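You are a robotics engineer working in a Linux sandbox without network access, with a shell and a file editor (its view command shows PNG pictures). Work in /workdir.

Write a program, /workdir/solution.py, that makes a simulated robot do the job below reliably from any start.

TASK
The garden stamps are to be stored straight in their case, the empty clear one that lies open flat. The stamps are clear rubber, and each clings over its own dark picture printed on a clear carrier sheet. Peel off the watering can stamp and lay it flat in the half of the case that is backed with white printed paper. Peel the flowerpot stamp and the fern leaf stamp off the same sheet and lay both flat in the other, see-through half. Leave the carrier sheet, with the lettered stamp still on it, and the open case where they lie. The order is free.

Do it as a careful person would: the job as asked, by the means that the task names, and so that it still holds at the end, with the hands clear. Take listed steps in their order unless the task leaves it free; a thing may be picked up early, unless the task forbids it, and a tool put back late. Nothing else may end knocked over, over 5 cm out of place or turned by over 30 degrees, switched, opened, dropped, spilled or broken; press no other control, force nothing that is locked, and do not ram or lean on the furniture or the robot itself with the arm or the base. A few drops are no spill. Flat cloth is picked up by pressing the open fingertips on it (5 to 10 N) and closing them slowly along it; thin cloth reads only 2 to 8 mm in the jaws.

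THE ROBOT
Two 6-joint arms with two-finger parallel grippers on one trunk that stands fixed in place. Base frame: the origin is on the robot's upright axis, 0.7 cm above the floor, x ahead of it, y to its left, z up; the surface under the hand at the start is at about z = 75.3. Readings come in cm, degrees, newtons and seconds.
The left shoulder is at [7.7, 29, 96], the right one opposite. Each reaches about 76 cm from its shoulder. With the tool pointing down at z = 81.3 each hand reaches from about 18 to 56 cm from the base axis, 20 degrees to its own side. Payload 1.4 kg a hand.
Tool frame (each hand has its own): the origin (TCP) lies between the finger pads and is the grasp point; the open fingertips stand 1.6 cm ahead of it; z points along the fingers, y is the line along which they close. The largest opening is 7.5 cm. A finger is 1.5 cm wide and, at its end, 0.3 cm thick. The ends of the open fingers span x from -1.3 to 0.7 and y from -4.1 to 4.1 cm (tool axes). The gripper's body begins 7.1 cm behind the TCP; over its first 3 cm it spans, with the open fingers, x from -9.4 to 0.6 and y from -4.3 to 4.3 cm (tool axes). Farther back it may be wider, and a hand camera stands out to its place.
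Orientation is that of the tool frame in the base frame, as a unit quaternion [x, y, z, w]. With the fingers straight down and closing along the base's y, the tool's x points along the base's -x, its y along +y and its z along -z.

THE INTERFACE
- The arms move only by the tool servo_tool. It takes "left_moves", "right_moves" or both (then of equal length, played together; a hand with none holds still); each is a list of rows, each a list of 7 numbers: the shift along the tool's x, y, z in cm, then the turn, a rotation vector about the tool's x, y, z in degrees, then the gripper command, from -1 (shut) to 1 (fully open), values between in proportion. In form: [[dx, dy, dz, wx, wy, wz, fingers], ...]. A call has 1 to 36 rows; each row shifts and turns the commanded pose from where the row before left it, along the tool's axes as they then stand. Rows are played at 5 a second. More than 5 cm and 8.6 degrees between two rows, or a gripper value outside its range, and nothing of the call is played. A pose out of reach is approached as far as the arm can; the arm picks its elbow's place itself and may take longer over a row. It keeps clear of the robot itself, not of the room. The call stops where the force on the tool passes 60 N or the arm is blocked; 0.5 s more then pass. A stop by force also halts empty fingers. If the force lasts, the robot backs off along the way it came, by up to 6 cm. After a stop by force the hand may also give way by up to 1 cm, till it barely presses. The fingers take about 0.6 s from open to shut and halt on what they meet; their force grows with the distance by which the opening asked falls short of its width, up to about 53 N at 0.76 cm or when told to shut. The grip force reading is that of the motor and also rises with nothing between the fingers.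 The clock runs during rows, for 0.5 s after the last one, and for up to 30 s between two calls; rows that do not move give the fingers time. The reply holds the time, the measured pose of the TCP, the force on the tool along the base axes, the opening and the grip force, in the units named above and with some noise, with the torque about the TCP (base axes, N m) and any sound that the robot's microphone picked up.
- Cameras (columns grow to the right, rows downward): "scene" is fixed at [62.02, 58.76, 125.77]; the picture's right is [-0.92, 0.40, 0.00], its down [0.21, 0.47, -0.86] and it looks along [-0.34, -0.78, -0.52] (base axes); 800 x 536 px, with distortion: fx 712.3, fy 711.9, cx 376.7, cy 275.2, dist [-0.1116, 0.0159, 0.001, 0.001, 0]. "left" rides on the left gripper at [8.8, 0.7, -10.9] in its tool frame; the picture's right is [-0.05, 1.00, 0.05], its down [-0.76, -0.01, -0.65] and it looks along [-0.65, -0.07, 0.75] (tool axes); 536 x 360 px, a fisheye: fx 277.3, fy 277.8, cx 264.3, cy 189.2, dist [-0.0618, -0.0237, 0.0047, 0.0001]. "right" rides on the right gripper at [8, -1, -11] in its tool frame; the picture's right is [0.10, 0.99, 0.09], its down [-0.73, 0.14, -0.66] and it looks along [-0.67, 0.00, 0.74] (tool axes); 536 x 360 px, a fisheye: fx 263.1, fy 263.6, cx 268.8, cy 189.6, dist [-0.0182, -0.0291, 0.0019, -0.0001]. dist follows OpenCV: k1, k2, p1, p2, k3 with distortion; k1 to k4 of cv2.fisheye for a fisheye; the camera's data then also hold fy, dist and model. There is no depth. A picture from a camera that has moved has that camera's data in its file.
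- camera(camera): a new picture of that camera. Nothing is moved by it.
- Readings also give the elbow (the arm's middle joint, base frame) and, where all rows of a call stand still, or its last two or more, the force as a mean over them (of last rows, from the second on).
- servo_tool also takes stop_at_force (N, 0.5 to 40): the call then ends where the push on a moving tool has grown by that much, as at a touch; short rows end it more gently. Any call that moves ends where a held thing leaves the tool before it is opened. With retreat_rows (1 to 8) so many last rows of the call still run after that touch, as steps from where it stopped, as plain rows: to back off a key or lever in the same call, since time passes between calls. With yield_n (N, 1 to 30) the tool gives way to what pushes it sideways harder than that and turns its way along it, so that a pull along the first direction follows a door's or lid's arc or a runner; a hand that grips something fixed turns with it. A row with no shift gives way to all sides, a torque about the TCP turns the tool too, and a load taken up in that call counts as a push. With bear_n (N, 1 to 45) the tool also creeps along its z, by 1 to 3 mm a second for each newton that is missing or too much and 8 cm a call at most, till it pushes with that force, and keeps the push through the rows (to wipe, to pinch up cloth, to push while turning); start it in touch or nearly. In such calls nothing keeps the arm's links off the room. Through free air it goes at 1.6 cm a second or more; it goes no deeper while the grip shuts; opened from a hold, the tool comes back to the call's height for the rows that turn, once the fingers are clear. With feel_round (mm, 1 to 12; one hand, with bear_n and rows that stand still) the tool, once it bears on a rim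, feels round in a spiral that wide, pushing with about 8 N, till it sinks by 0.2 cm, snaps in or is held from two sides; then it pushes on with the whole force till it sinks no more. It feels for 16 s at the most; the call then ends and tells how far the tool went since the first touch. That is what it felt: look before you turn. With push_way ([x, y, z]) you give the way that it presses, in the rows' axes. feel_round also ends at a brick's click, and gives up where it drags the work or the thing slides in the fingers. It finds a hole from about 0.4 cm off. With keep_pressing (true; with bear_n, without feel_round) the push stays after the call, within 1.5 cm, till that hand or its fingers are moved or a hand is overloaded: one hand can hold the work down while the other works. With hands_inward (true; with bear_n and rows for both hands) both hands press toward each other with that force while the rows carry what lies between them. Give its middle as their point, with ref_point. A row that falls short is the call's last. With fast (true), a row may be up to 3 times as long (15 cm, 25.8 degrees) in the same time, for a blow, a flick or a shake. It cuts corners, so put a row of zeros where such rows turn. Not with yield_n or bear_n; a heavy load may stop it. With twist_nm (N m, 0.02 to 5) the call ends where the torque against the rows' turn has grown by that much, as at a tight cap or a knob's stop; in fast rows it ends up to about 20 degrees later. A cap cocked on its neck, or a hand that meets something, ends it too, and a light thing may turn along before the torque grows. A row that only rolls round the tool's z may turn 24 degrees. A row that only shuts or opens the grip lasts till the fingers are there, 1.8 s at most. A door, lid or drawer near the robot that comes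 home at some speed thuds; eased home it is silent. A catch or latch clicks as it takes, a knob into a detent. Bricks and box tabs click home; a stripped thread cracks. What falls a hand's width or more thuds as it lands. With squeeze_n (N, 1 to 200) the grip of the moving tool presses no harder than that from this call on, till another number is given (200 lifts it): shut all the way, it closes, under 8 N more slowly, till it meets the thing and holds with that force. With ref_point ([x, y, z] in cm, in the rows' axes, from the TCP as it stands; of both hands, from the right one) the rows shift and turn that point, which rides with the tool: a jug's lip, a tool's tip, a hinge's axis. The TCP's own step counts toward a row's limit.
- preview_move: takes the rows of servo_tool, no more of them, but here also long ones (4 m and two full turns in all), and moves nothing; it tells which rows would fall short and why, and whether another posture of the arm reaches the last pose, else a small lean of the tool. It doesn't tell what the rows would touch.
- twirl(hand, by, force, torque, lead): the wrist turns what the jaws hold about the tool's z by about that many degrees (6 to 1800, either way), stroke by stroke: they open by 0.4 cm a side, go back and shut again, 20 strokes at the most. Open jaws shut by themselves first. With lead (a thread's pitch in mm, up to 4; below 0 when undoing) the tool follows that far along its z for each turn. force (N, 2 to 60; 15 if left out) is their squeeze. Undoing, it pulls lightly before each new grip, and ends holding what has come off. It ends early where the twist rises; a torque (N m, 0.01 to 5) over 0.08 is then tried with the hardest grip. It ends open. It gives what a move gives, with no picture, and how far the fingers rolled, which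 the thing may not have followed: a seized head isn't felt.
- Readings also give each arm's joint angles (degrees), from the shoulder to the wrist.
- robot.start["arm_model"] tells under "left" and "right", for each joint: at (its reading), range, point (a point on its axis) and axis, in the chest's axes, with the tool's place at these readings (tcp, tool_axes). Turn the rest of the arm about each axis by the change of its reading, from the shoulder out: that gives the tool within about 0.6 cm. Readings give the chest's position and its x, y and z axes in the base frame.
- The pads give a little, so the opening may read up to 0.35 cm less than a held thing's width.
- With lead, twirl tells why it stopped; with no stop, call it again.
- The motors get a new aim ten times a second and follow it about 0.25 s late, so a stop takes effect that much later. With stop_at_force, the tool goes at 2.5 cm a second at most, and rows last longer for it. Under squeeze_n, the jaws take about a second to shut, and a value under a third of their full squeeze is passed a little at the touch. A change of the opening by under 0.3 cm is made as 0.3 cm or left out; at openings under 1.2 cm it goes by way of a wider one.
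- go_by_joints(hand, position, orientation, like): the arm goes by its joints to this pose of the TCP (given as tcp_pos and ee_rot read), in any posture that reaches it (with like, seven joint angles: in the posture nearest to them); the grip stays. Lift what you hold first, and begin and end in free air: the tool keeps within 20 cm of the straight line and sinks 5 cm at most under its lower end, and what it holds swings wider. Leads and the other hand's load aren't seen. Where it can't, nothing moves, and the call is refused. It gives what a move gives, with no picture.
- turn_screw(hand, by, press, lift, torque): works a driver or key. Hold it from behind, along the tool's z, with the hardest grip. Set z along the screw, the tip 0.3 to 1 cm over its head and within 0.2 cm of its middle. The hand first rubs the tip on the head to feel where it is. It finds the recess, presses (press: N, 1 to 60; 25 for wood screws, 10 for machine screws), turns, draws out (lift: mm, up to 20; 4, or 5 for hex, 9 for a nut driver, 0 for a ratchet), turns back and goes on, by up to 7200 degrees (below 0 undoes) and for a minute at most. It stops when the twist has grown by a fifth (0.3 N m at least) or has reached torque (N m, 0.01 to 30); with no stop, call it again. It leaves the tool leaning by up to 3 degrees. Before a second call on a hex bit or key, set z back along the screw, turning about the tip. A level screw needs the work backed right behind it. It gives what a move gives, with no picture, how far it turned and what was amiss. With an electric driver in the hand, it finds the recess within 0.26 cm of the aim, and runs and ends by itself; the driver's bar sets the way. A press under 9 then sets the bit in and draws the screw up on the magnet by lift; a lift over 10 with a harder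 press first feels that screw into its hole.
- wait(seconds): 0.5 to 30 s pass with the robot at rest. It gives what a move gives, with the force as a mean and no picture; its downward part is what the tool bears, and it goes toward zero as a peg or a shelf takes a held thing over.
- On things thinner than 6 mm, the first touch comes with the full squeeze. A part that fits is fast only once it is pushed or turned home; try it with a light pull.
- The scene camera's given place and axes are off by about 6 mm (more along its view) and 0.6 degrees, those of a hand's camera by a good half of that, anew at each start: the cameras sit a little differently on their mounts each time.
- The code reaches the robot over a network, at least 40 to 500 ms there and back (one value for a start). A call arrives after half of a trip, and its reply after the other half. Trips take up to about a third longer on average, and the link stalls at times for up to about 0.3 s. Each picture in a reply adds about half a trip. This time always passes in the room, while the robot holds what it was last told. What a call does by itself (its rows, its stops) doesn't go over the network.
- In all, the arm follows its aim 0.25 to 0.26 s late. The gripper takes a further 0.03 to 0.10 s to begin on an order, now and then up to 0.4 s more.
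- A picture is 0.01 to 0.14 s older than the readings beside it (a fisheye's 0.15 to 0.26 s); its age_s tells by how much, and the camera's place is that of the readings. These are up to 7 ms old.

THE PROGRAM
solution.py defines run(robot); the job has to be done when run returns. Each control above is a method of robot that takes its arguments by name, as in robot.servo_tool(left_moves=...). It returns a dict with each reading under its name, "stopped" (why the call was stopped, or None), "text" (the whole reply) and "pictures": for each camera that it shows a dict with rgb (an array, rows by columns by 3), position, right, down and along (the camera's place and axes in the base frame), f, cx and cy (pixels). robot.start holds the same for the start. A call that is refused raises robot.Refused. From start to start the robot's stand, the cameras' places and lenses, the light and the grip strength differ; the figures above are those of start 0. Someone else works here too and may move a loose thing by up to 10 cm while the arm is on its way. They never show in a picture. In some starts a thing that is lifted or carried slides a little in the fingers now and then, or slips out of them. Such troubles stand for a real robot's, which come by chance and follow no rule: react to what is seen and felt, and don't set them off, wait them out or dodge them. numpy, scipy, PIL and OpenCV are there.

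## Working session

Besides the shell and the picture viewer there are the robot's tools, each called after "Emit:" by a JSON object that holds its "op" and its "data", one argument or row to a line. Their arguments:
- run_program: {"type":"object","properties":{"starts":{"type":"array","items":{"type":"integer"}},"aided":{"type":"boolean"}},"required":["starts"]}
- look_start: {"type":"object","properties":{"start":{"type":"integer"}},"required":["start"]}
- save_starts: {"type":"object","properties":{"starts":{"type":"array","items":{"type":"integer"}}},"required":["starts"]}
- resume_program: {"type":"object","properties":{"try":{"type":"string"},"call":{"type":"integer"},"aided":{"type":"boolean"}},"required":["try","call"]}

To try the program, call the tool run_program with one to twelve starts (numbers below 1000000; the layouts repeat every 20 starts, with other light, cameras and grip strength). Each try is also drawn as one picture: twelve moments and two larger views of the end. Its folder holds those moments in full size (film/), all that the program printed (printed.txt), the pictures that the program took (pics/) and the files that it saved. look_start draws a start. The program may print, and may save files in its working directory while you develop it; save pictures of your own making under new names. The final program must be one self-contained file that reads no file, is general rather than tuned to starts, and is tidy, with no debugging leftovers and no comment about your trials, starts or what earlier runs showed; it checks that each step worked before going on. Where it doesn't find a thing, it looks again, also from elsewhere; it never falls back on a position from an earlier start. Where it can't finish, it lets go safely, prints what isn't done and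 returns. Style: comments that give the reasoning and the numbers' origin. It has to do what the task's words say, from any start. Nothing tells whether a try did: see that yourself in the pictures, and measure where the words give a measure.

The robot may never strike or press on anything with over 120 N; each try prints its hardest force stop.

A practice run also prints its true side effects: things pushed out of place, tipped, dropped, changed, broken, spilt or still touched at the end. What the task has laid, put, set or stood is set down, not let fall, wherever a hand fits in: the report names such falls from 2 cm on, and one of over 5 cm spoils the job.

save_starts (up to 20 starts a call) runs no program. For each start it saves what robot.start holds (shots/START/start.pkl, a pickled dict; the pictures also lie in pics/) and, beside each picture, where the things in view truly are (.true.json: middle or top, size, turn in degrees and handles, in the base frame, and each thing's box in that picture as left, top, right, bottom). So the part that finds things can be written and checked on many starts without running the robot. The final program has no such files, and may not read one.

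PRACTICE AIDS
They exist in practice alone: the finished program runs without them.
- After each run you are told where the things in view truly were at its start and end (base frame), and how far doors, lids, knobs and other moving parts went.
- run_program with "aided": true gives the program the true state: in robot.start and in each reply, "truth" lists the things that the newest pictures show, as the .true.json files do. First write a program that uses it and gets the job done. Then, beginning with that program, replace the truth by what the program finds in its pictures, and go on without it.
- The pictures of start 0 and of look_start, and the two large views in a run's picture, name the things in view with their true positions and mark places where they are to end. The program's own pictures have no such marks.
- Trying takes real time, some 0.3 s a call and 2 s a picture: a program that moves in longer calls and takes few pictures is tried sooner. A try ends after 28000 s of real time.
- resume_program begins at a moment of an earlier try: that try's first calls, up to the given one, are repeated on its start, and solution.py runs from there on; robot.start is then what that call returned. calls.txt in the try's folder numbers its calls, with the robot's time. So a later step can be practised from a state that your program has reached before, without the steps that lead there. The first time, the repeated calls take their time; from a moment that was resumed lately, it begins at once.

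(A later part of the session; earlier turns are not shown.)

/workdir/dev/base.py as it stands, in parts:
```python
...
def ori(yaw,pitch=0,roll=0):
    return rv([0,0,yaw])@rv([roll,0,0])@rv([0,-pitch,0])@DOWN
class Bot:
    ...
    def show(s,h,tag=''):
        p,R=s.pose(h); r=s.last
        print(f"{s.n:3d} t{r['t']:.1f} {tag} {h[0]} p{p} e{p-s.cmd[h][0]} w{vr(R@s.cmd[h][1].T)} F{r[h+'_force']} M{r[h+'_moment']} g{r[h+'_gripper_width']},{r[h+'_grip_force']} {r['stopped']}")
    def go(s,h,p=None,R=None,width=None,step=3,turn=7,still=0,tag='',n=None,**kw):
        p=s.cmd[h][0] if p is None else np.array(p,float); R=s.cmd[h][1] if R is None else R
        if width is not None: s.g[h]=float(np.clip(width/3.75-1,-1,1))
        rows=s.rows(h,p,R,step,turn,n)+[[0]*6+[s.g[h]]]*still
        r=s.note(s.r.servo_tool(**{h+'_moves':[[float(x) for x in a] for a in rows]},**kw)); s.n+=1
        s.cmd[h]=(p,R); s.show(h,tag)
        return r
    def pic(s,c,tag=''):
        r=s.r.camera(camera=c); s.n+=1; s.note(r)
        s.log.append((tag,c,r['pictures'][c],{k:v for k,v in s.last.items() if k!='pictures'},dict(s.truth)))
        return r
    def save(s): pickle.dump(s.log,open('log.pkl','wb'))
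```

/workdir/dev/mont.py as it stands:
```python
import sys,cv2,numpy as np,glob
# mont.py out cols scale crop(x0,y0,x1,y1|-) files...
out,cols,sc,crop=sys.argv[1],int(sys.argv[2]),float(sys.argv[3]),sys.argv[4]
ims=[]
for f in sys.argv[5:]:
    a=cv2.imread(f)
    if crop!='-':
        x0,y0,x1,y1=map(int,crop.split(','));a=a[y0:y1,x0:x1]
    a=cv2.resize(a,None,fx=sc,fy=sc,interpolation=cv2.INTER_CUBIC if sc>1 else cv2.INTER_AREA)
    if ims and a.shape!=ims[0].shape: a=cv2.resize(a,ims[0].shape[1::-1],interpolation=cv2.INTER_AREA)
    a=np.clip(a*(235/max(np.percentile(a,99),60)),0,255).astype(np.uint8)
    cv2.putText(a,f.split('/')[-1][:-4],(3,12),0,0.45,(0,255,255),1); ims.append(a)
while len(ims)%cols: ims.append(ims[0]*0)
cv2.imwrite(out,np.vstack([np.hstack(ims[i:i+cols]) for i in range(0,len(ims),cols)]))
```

View /workdir/dev/m.png

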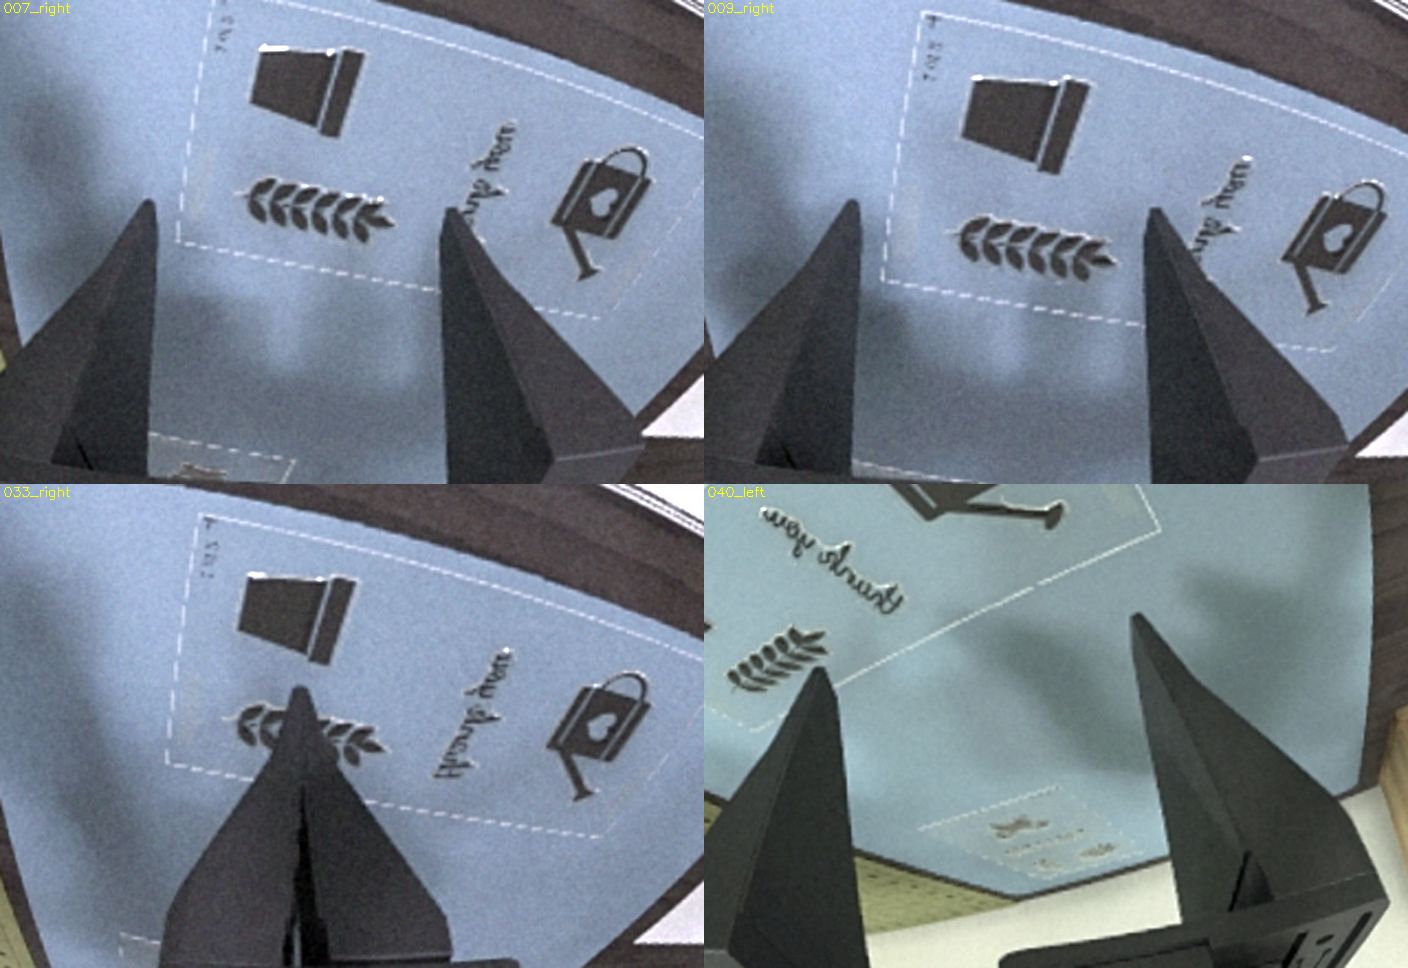

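```bash
cd /workdir; P=runs/003_start8/pics; ls $P/*.png | xargs -n1 basename | tr '\n' ' ';  python3 dev/mont.py dev/m.png 2 2.0 140,90,400,260 $(ls $P/*_right.png | sed -n '3,6p')
```

```text
000_left.png 000_right.png 000_scene.png 002_right.png 004_right.png 015_right.png 018_right.png 020_right.png 022_right.png 025_right.png 027_right.png 029_right.png 032_right.png 033_scene.png 
```

View /workdir/dev/m.png

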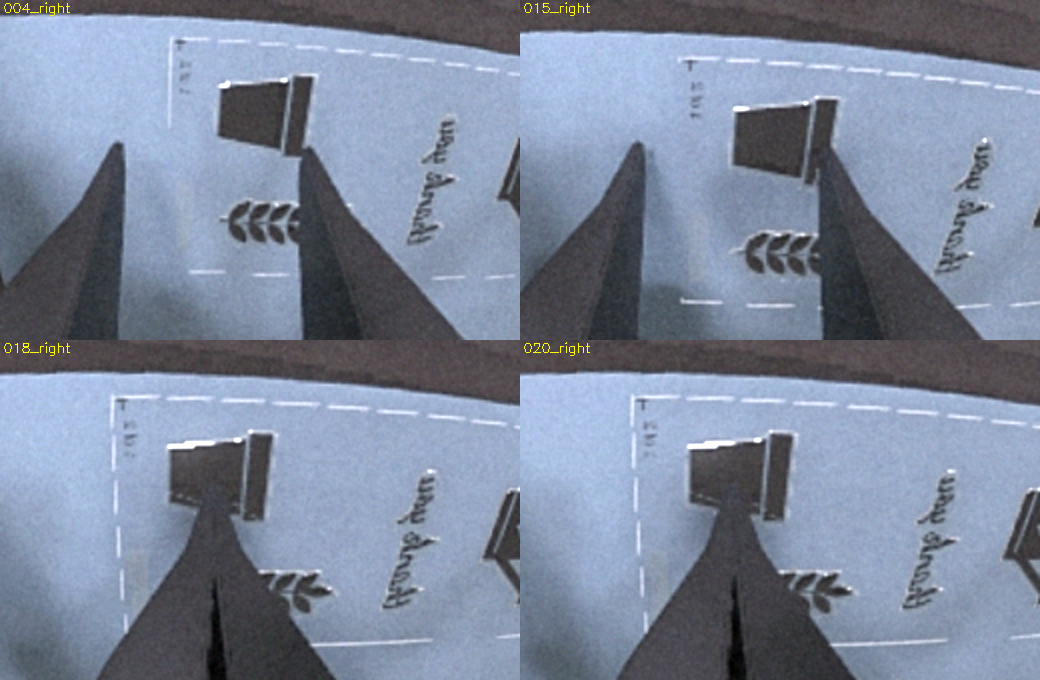

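```bash
cd /workdir; cat > dev/geo.py <<'E'
import pickle,json,numpy as np,cv2
from scipy.spatial.transform import Rotation as Rot
np.set_printoptions(precision=2,suppress=True,linewidth=200)
def rv(v): return Rot.from_rotvec(v,degrees=True).as_matrix()
def vr(R): return Rot.from_matrix(R).as_rotvec(degrees=True)
def campose(p):
    R=np.array([p['right'],p['down'],p['along']]).T
    u,_,v=np.linalg.svd(R); return u@v,np.array(p['position'],float)
def projc(p,X):
    x,y,z=X[...,0],X[...,1],X[...,2]; k=p['dist']
    if p['model']=='fisheye':
        r=np.hypot(x,y)+1e-12; t=np.arctan2(r,z); t2=t*t
        s=t*(1+t2*(k[0]+t2*(k[1]+t2*(k[2]+t2*k[3]))))/r; u,v=x*s,y*s
        bad=t>1.25
    else:
        z=np.maximum(z,1e-6);x,y=x/z,y/z; r2=x*x+y*y; s=1+r2*(k[0]+r2*(k[1]+r2*k[4]))
        u=x*s+2*k[2]*x*y+k[3]*(r2+2*x*x); v=y*s+k[2]*(r2+2*y*y)+2*k[3]*x*y
        bad=r2>1.5
    o=np.stack([u*p['f']+p['cx'],v*p['fy']+p['cy']],-1); o[bad]=-1000
    return o
def proj(p,X,pose=None):
    R,t=pose or campose(p); return projc(p,(X-t)@R)
def grid(x0,x1,y0,y1,res,z=0):
    # rows = x, cols = y
    xs=np.arange(x0,x1+1e-6,res);ys=np.arange(y0,y1+1e-6,res)
    X,Y=np.meshgrid(xs,ys,indexing='ij'); return np.stack([X,Y,X*0+z],-1)
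def warp(p,G,pose=None,img=None,interp=cv2.INTER_LINEAR):
    uv=proj(p,G,pose).astype(np.float32)
    return cv2.remap(p['rgb'] if img is None else img,uv[...,0],uv[...,1],interp)
def truth(s):
    T={}
    for c in ['scene','left','right']:
        for t in json.load(open(f'/workdir/shots/{s}/pics/000_{c}.true.json'))['things']: T[t['name']]=t
    return T
def start(s): return pickle.load(open(f'/workdir/shots/{s}/start.pkl','rb'))
def loadpic(f):
    p=json.load(open(f[:-4]+'.json')); p['rgb']=cv2.imread(f)[...,::-1].copy(); return p
SH='watering can stamp sheet'
E
cat > dev/tpl0.py <<'E'
from geo import *
G=grid(-30,8,-17,17,0.05); ims=[]
for s in range(20):
    T=truth(s); p=start(s)['pictures']['scene']; c=np.array(T[SH]['centre'])
    a=np.array(T['garden stamp case cover tray']['top'])+T['garden stamp case base tray']['top']; d=c-a/2
    yaw=np.degrees(np.arctan2(d[1],d[0]))-2.1
    W=G@rv([0,0,yaw]).T+c
    g=warp(p,W,interp=cv2.INTER_CUBIC).astype(np.float32).mean(2)
    ims.append(g/np.median(g[520:680,180:500]))
    print(s,round(yaw,1),T[SH]['yaw'],end=' | ')
sl=np.s_[490:710,140:540]
def nrm(g): return g/cv2.GaussianBlur(cv2.morphologyEx(cv2.GaussianBlur(g,(0,0),3),cv2.MORPH_CLOSE,np.ones((71,71))),(0,0),10)
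ref=nrm(ims[9][sl]); 
for it in range(2):
    Ms=[];acc=[]
    for g in ims:
        n=nrm(g[sl]); r=cv2.matchTemplate(n,ref[35:-35,35:-35],cv2.TM_CCOEFF_NORMED); l=cv2.minMaxLoc(r)[3]
        M=np.float32([[1,0,l[0]],[0,1,l[1]]])
        _,M=cv2.findTransformECC(ref[35:-35,35:-35],n,M,cv2.MOTION_AFFINE,(3,100,1e-6),None,5)
        M=np.vstack([M,[0,0,1]])@np.array([[1,0,-35],[0,1,-35],[0,0,1.]]); Ms.append(M)
    Mm=np.linalg.inv(np.mean(Ms,0)); O=np.array([[1,0,140],[0,1,490],[0,0,1.]])
    full=[cv2.warpAffine(g,(O@M@Mm@np.linalg.inv(O))[:2],g.shape[::-1],flags=cv2.WARP_INVERSE_MAP|cv2.INTER_LINEAR) for g,M in zip(ims,Ms)]
    F=np.median(full,0); ref=nrm(F[sl]); print(np.std(Ms,0).round(4).tolist())
np.save('/workdir/dev/ref0.npy',F)
cv2.imwrite('/workdir/dev/m.png',cv2.resize(np.clip(F*140,0,255),None,fx=1.4,fy=1.4))
E
cd dev; python3 tpl0.py
```

```text
0 2.2 3.0 | 1 -5.9 -6.0 | 2 4.1 5.0 | 3 -5.8 -6.0 | 4 5.5 6.0 | 5 -5.6 -5.0 | 6 1.2 1.0 | 7 -0.0 0.0 | 8 0.3 1.0 | 9 3.8 4.0 | 10 4.7 5.0 | 11 5.6 6.0 | 12 3.9 4.0 | 13 -0.0 0.0 | 14 1.9 2.0 | 15 4.1 4.0 | 16 -0.7 0.0 | 17 -4.7 -4.0 | 18 5.5 6.0 | 19 5.1 6.0 | [[0.0198, 0.0391, 18.0666], [0.0061, 0.0102, 13.8059], [0.0, 0.0, 0.0]]
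[[0.0123, 0.0062, 18.1963], [0.0059, 0.0101, 13.8544], [0.0, 0.0, 0.0]][ WARN:0@2.022] global loadsave.cpp:1063 imwrite_ Unsupported depth image for selected encoder is fallbacked to CV_8U.
```

View /workdir/dev/m.png

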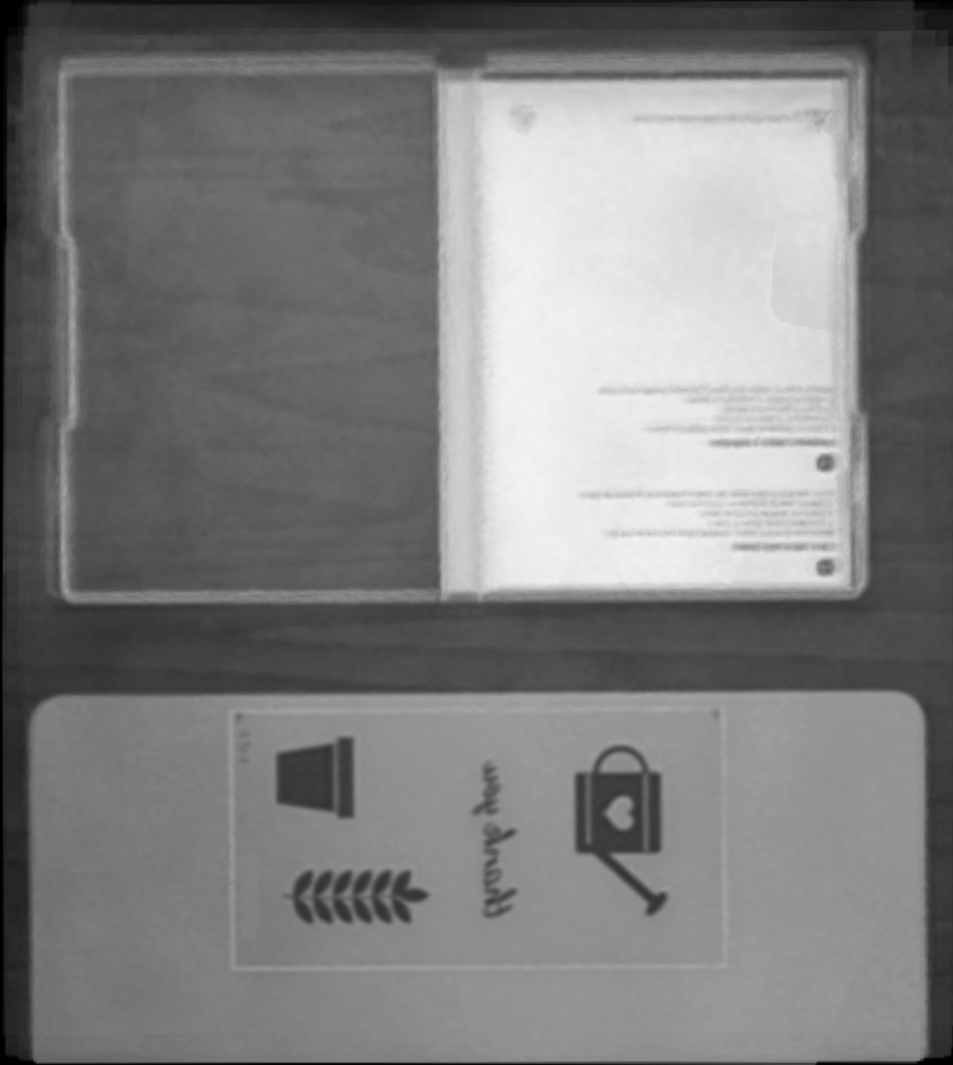

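```bash
cd /workdir/dev; cat > tpl1.py <<'E'
from geo import *
from scipy.optimize import least_squares
from scipy.ndimage import map_coordinates
F=np.load('ref0.npy').astype(np.float32)
# fit outline
Rg=cv2.GaussianBlur(F,(0,0),1.5)-cv2.GaussianBlur(F,(0,0),3)
t=np.linspace(-.9,.9,60)
def outline(a,b): return np.vstack([np.c_[t*0+a,t*b],np.c_[t*0-a,t*b],np.c_[t*a,t*0+b],np.c_[t*a,t*0-b]])
def tf(P,q): return P@rv([0,0,q[2]])[:2,:2].T+q[:2]
from scipy.optimize import minimize
f=lambda q:-map_coordinates(Rg,((tf(outline(q[3],q[4]),q)-[-30,-17])/.05).T,order=1).mean()
q=minimize(f,[-.08,.1,.3,4.6,8.8],method='Nelder-Mead',options=dict(xatol=1e-4,fatol=1e-8,initial_simplex=np.array([-.08,.1,.3,4.6,8.8])+np.vstack([np.zeros(5),np.eye(5)*.03]))).x; print(q.round(3))
RES=0.025
G=grid(-5,5,-9.2,9.2,RES)
S=map_coordinates(F,np.moveaxis((tf(G[...,:2],q)-[-30,-17])/.05,-1,0),order=3).astype(np.float32)
def nrm(g):
    s=cv2.resize(g,None,fx=.25,fy=.25,interpolation=cv2.INTER_AREA)
    b=cv2.GaussianBlur(cv2.morphologyEx(cv2.medianBlur(s,5),cv2.MORPH_CLOSE,np.ones((35,35))),(0,0),3)
    w=(s>.85*b).astype(np.float32); w=cv2.erode(w,np.ones((5,5)))+1e-6
    b=cv2.GaussianBlur(s*w,(0,0),7)/cv2.GaussianBlur(w,(0,0),7)
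    return g/cv2.resize(b,g.shape[::-1])
ref=nrm(S); np.save('ref1.npy',ref)
out=[];masks=[]
for run in ('002_start8','003_start8'):
  for tag,c,p,st,T in pickle.load(open(f'../runs/{run}/log.pkl','rb')):
    if c=='scene': continue
    Rs=rv([0,0,T[SH]['yaw']]);cs=np.array(T[SH]['centre']); R,t0=campose(p); R=Rs.T@R;t0=Rs.T@(t0-cs)
    g=p['rgb'].astype(np.float32).mean(2)
    Gb=grid(-8,8,-12,12,.1); w=warp(p,Gb,(R,t0),g); w=np.minimum(w/np.percentile(w,70),1)
    w=w-cv2.morphologyEx(w,cv2.MORPH_CLOSE,np.ones((31,31)))
    r=cv2.matchTemplate(w,cv2.GaussianBlur(ref,(0,0),4)[::4,::4][8:-8,8:-8],cv2.TM_CCOEFF_NORMED); l=cv2.minMaxLoc(r)[3]
    t0=t0-[(l[1]-38)*.1,(l[0]-36)*.1,0]
    # finger mask
    Rt=Rot.from_quat(st[c+'_ee_rot']).as_matrix(); m=np.ones(g.shape,np.float32); h=st[c+'_gripper_width']/2
    for sg in(1,-1):
        P=np.array([[x,sg*(h+y),z] for x,y,z in [(.9,-.4,2),(.9,.7,2),(-1.6,-.4,2),(-1.6,.7,2),(1,-.4,-6),(1,3,-6),(-9,-.4,-6),(-9,3,-6)]])
        uv=proj(p,P@Rt.T+st[c+'_tcp_pos']); cv2.fillConvexPoly(m,cv2.convexHull(uv.astype(np.int32)),0)
    near=cv2.dilate((ref<.75).astype(np.uint8),np.ones((25,25)))>0; near[:30]=0
    x=np.zeros(6)
    for sig in(10,5,2):
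        ps=lambda x:(rv(x[3:])@R,rv(x[3:])@t0+x[:3])
        M=(warp(p,G,ps(x),m)>.99); k=(M&near)[::3,::3]
        raw=warp(p,G,ps(x),g)+1; bg=(raw/nrm(raw))[::3,::3][k]; gb=cv2.GaussianBlur(g,(0,0),sig*RES*14+.5); rb=cv2.GaussianBlur(ref,(0,0),sig)[::3,::3][k]; P=G[::3,::3][k]
        def res(x):
            uv=proj(p,P,ps(x)); return map_coordinates(gb,uv.T[::-1],order=1)/bg-rb
        o=least_squares(res,x,loss='soft_l1',f_scale=.1,diff_step=None,x_scale=1,jac='2-point',max_nfev=30); x=o.x
    print(run,c,x,o.fun.std().round(3))
    if o.fun.std()<.1 and len(out)<9: out.append(np.where(M,nrm(warp(p,G,ps(x),g,cv2.INTER_CUBIC)+1),np.nan))
H=np.nanmedian(out,0); np.save('ref2.npy',H)
im=np.vstack([ref,H]); im=cv2.cvtColor(cv2.resize(np.clip(im*190,0,255).astype(np.uint8),None,fx=1.8,fy=1.8),cv2.COLOR_GRAY2BGR)
cv2.imwrite('m.png',im)
E
python3 tpl1.py
```

```text
[-0.07  0.05  0.29  4.6   8.8 ]
002_start8 right [ 0.4   0.13 -0.88 -2.15  3.34  1.58] 0.067
002_start8 right [ 0.46  0.23 -0.86 -2.76  3.62  2.08] 0.062
002_start8 right [ 0.6   0.73 -0.87 -2.74  3.49  2.11] 0.064
002_start8 right [ 0.82  0.65 -0.98 -2.78  3.75  1.96] 0.061
002_start8 left [ 0.29 -0.1  -0.53  0.97 -0.91 -1.5 ] 0.062
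002_start8 left [ 0.24 -0.27 -0.54  1.13 -0.75 -1.8 ] 0.056
002_start8 left [-0.1  -0.39 -0.65  0.35 -0.74 -1.55] 0.062
003_start8 right [ 0.31  0.27 -0.68 -1.93  3.62  1.81] 0.059
003_start8 right [ 0.49  0.53 -0.62 -2.28  3.65  1.74] 0.059
003_start8 right [ 0.38  0.55 -0.56 -2.34  3.65  1.76] 0.065
003_start8 right [ 0.48  0.4  -0.52 -1.99  3.35  1.48] 0.077
003_start8 right [ 0.5   0.43 -0.57 -1.99  3.29  1.48] 0.08
003_start8 right [ 0.53  0.39 -0.63 -2.3   4.03  1.94] 0.076
003_start8 right [ 0.62  0.51 -0.66 -2.28  3.74  1.66] 0.062
003_start8 right [ 0.6   0.59 -0.72 -2.27  3.84  1.68] 0.062
003_start8 right [ 0.57  0.51 -0.73 -2.18  3.85  1.71] 0.06
003_start8 right [ 0.59  0.48 -0.69 -2.4   4.04  1.69] 0.07
```

View /workdir/dev/m.png

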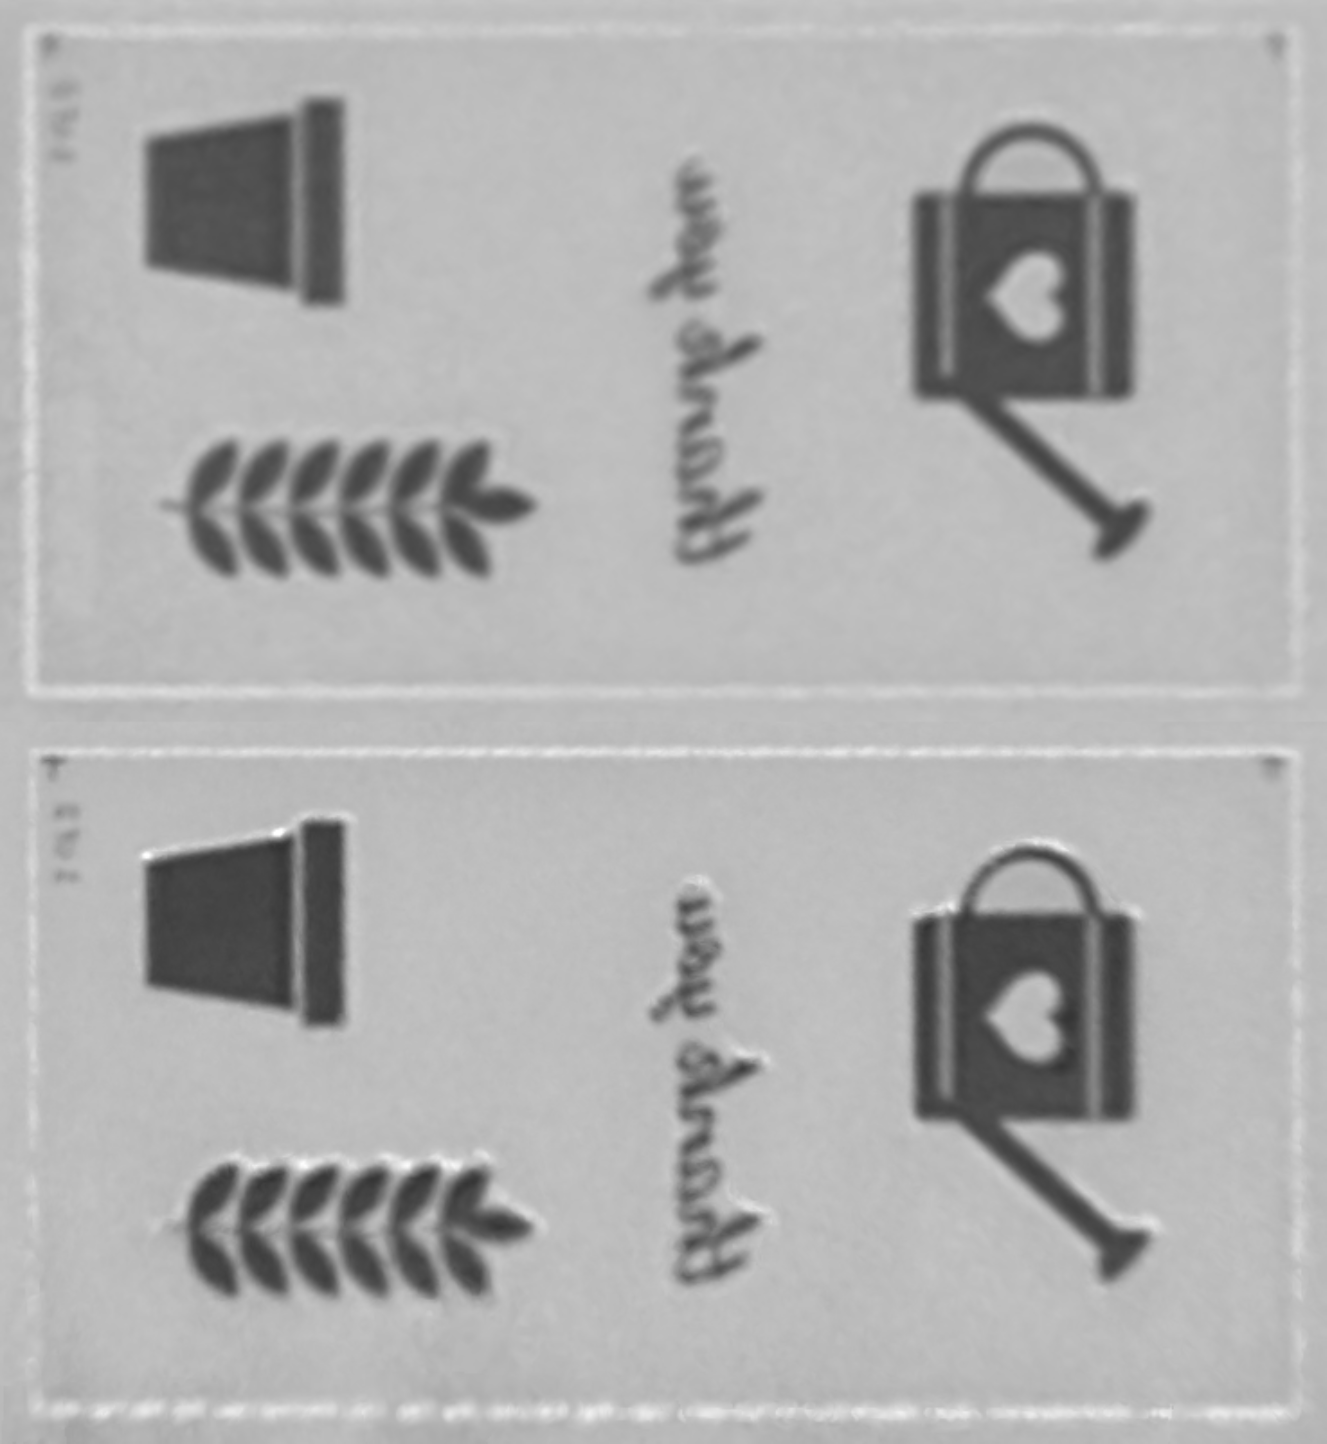

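```bash
cd /workdir
sed -i 's/^        print(f"{s.n:3d}/        say(f"{s.n:3d}/' dev/base.py
cat >> dev/base.py <<'E'
_f=open('say.txt','w')
def say(*a): print(*a,file=_f,flush=True)
E
cat dev/base.py > solution.py; cat >> solution.py <<'E'
def run(robot):
    b=Bot(robot); SH='watering can stamp sheet'
    for h,sg in(('right',-1),('left',1)):
        o='left' if h=='right' else 'right'
        b.go(o,[32,-sg*28,92],ori(0,0))
        S=np.array(b.truth[SH]['centre'])
        b.go(h,S+[2,0,7],ori(0,10),width=7.5); b.pic(h,'survey')
        b.go(h,width=4,still=2); b.pic(h,'survey4')
        for pitch in ((-8,0,12,35) if S[0]<47 else (12,25,40)):
            S=np.array(b.truth[SH]['centre'])
            p=S+[7,0,4]
            b.go(h,p,ori(0,pitch),width=0,still=2,squeeze_n=10)
            if pitch==12: b.pic(h,'shut')
            b.go(h,S+[7,0,-0.2],step=.4,still=3,tag='touch'); b.pic(h,'touch%d'%pitch)
            if pitch==12:
                b.go(h,S+[7,0,-1.2],step=.4,still=3,tag='press'); b.pic(h,'press')
            b.go(h,p)
        b.go(h,S+[0,0,10],ori(0,10),width=7.5)
    b.save()
E
```

```text
(no output)
```

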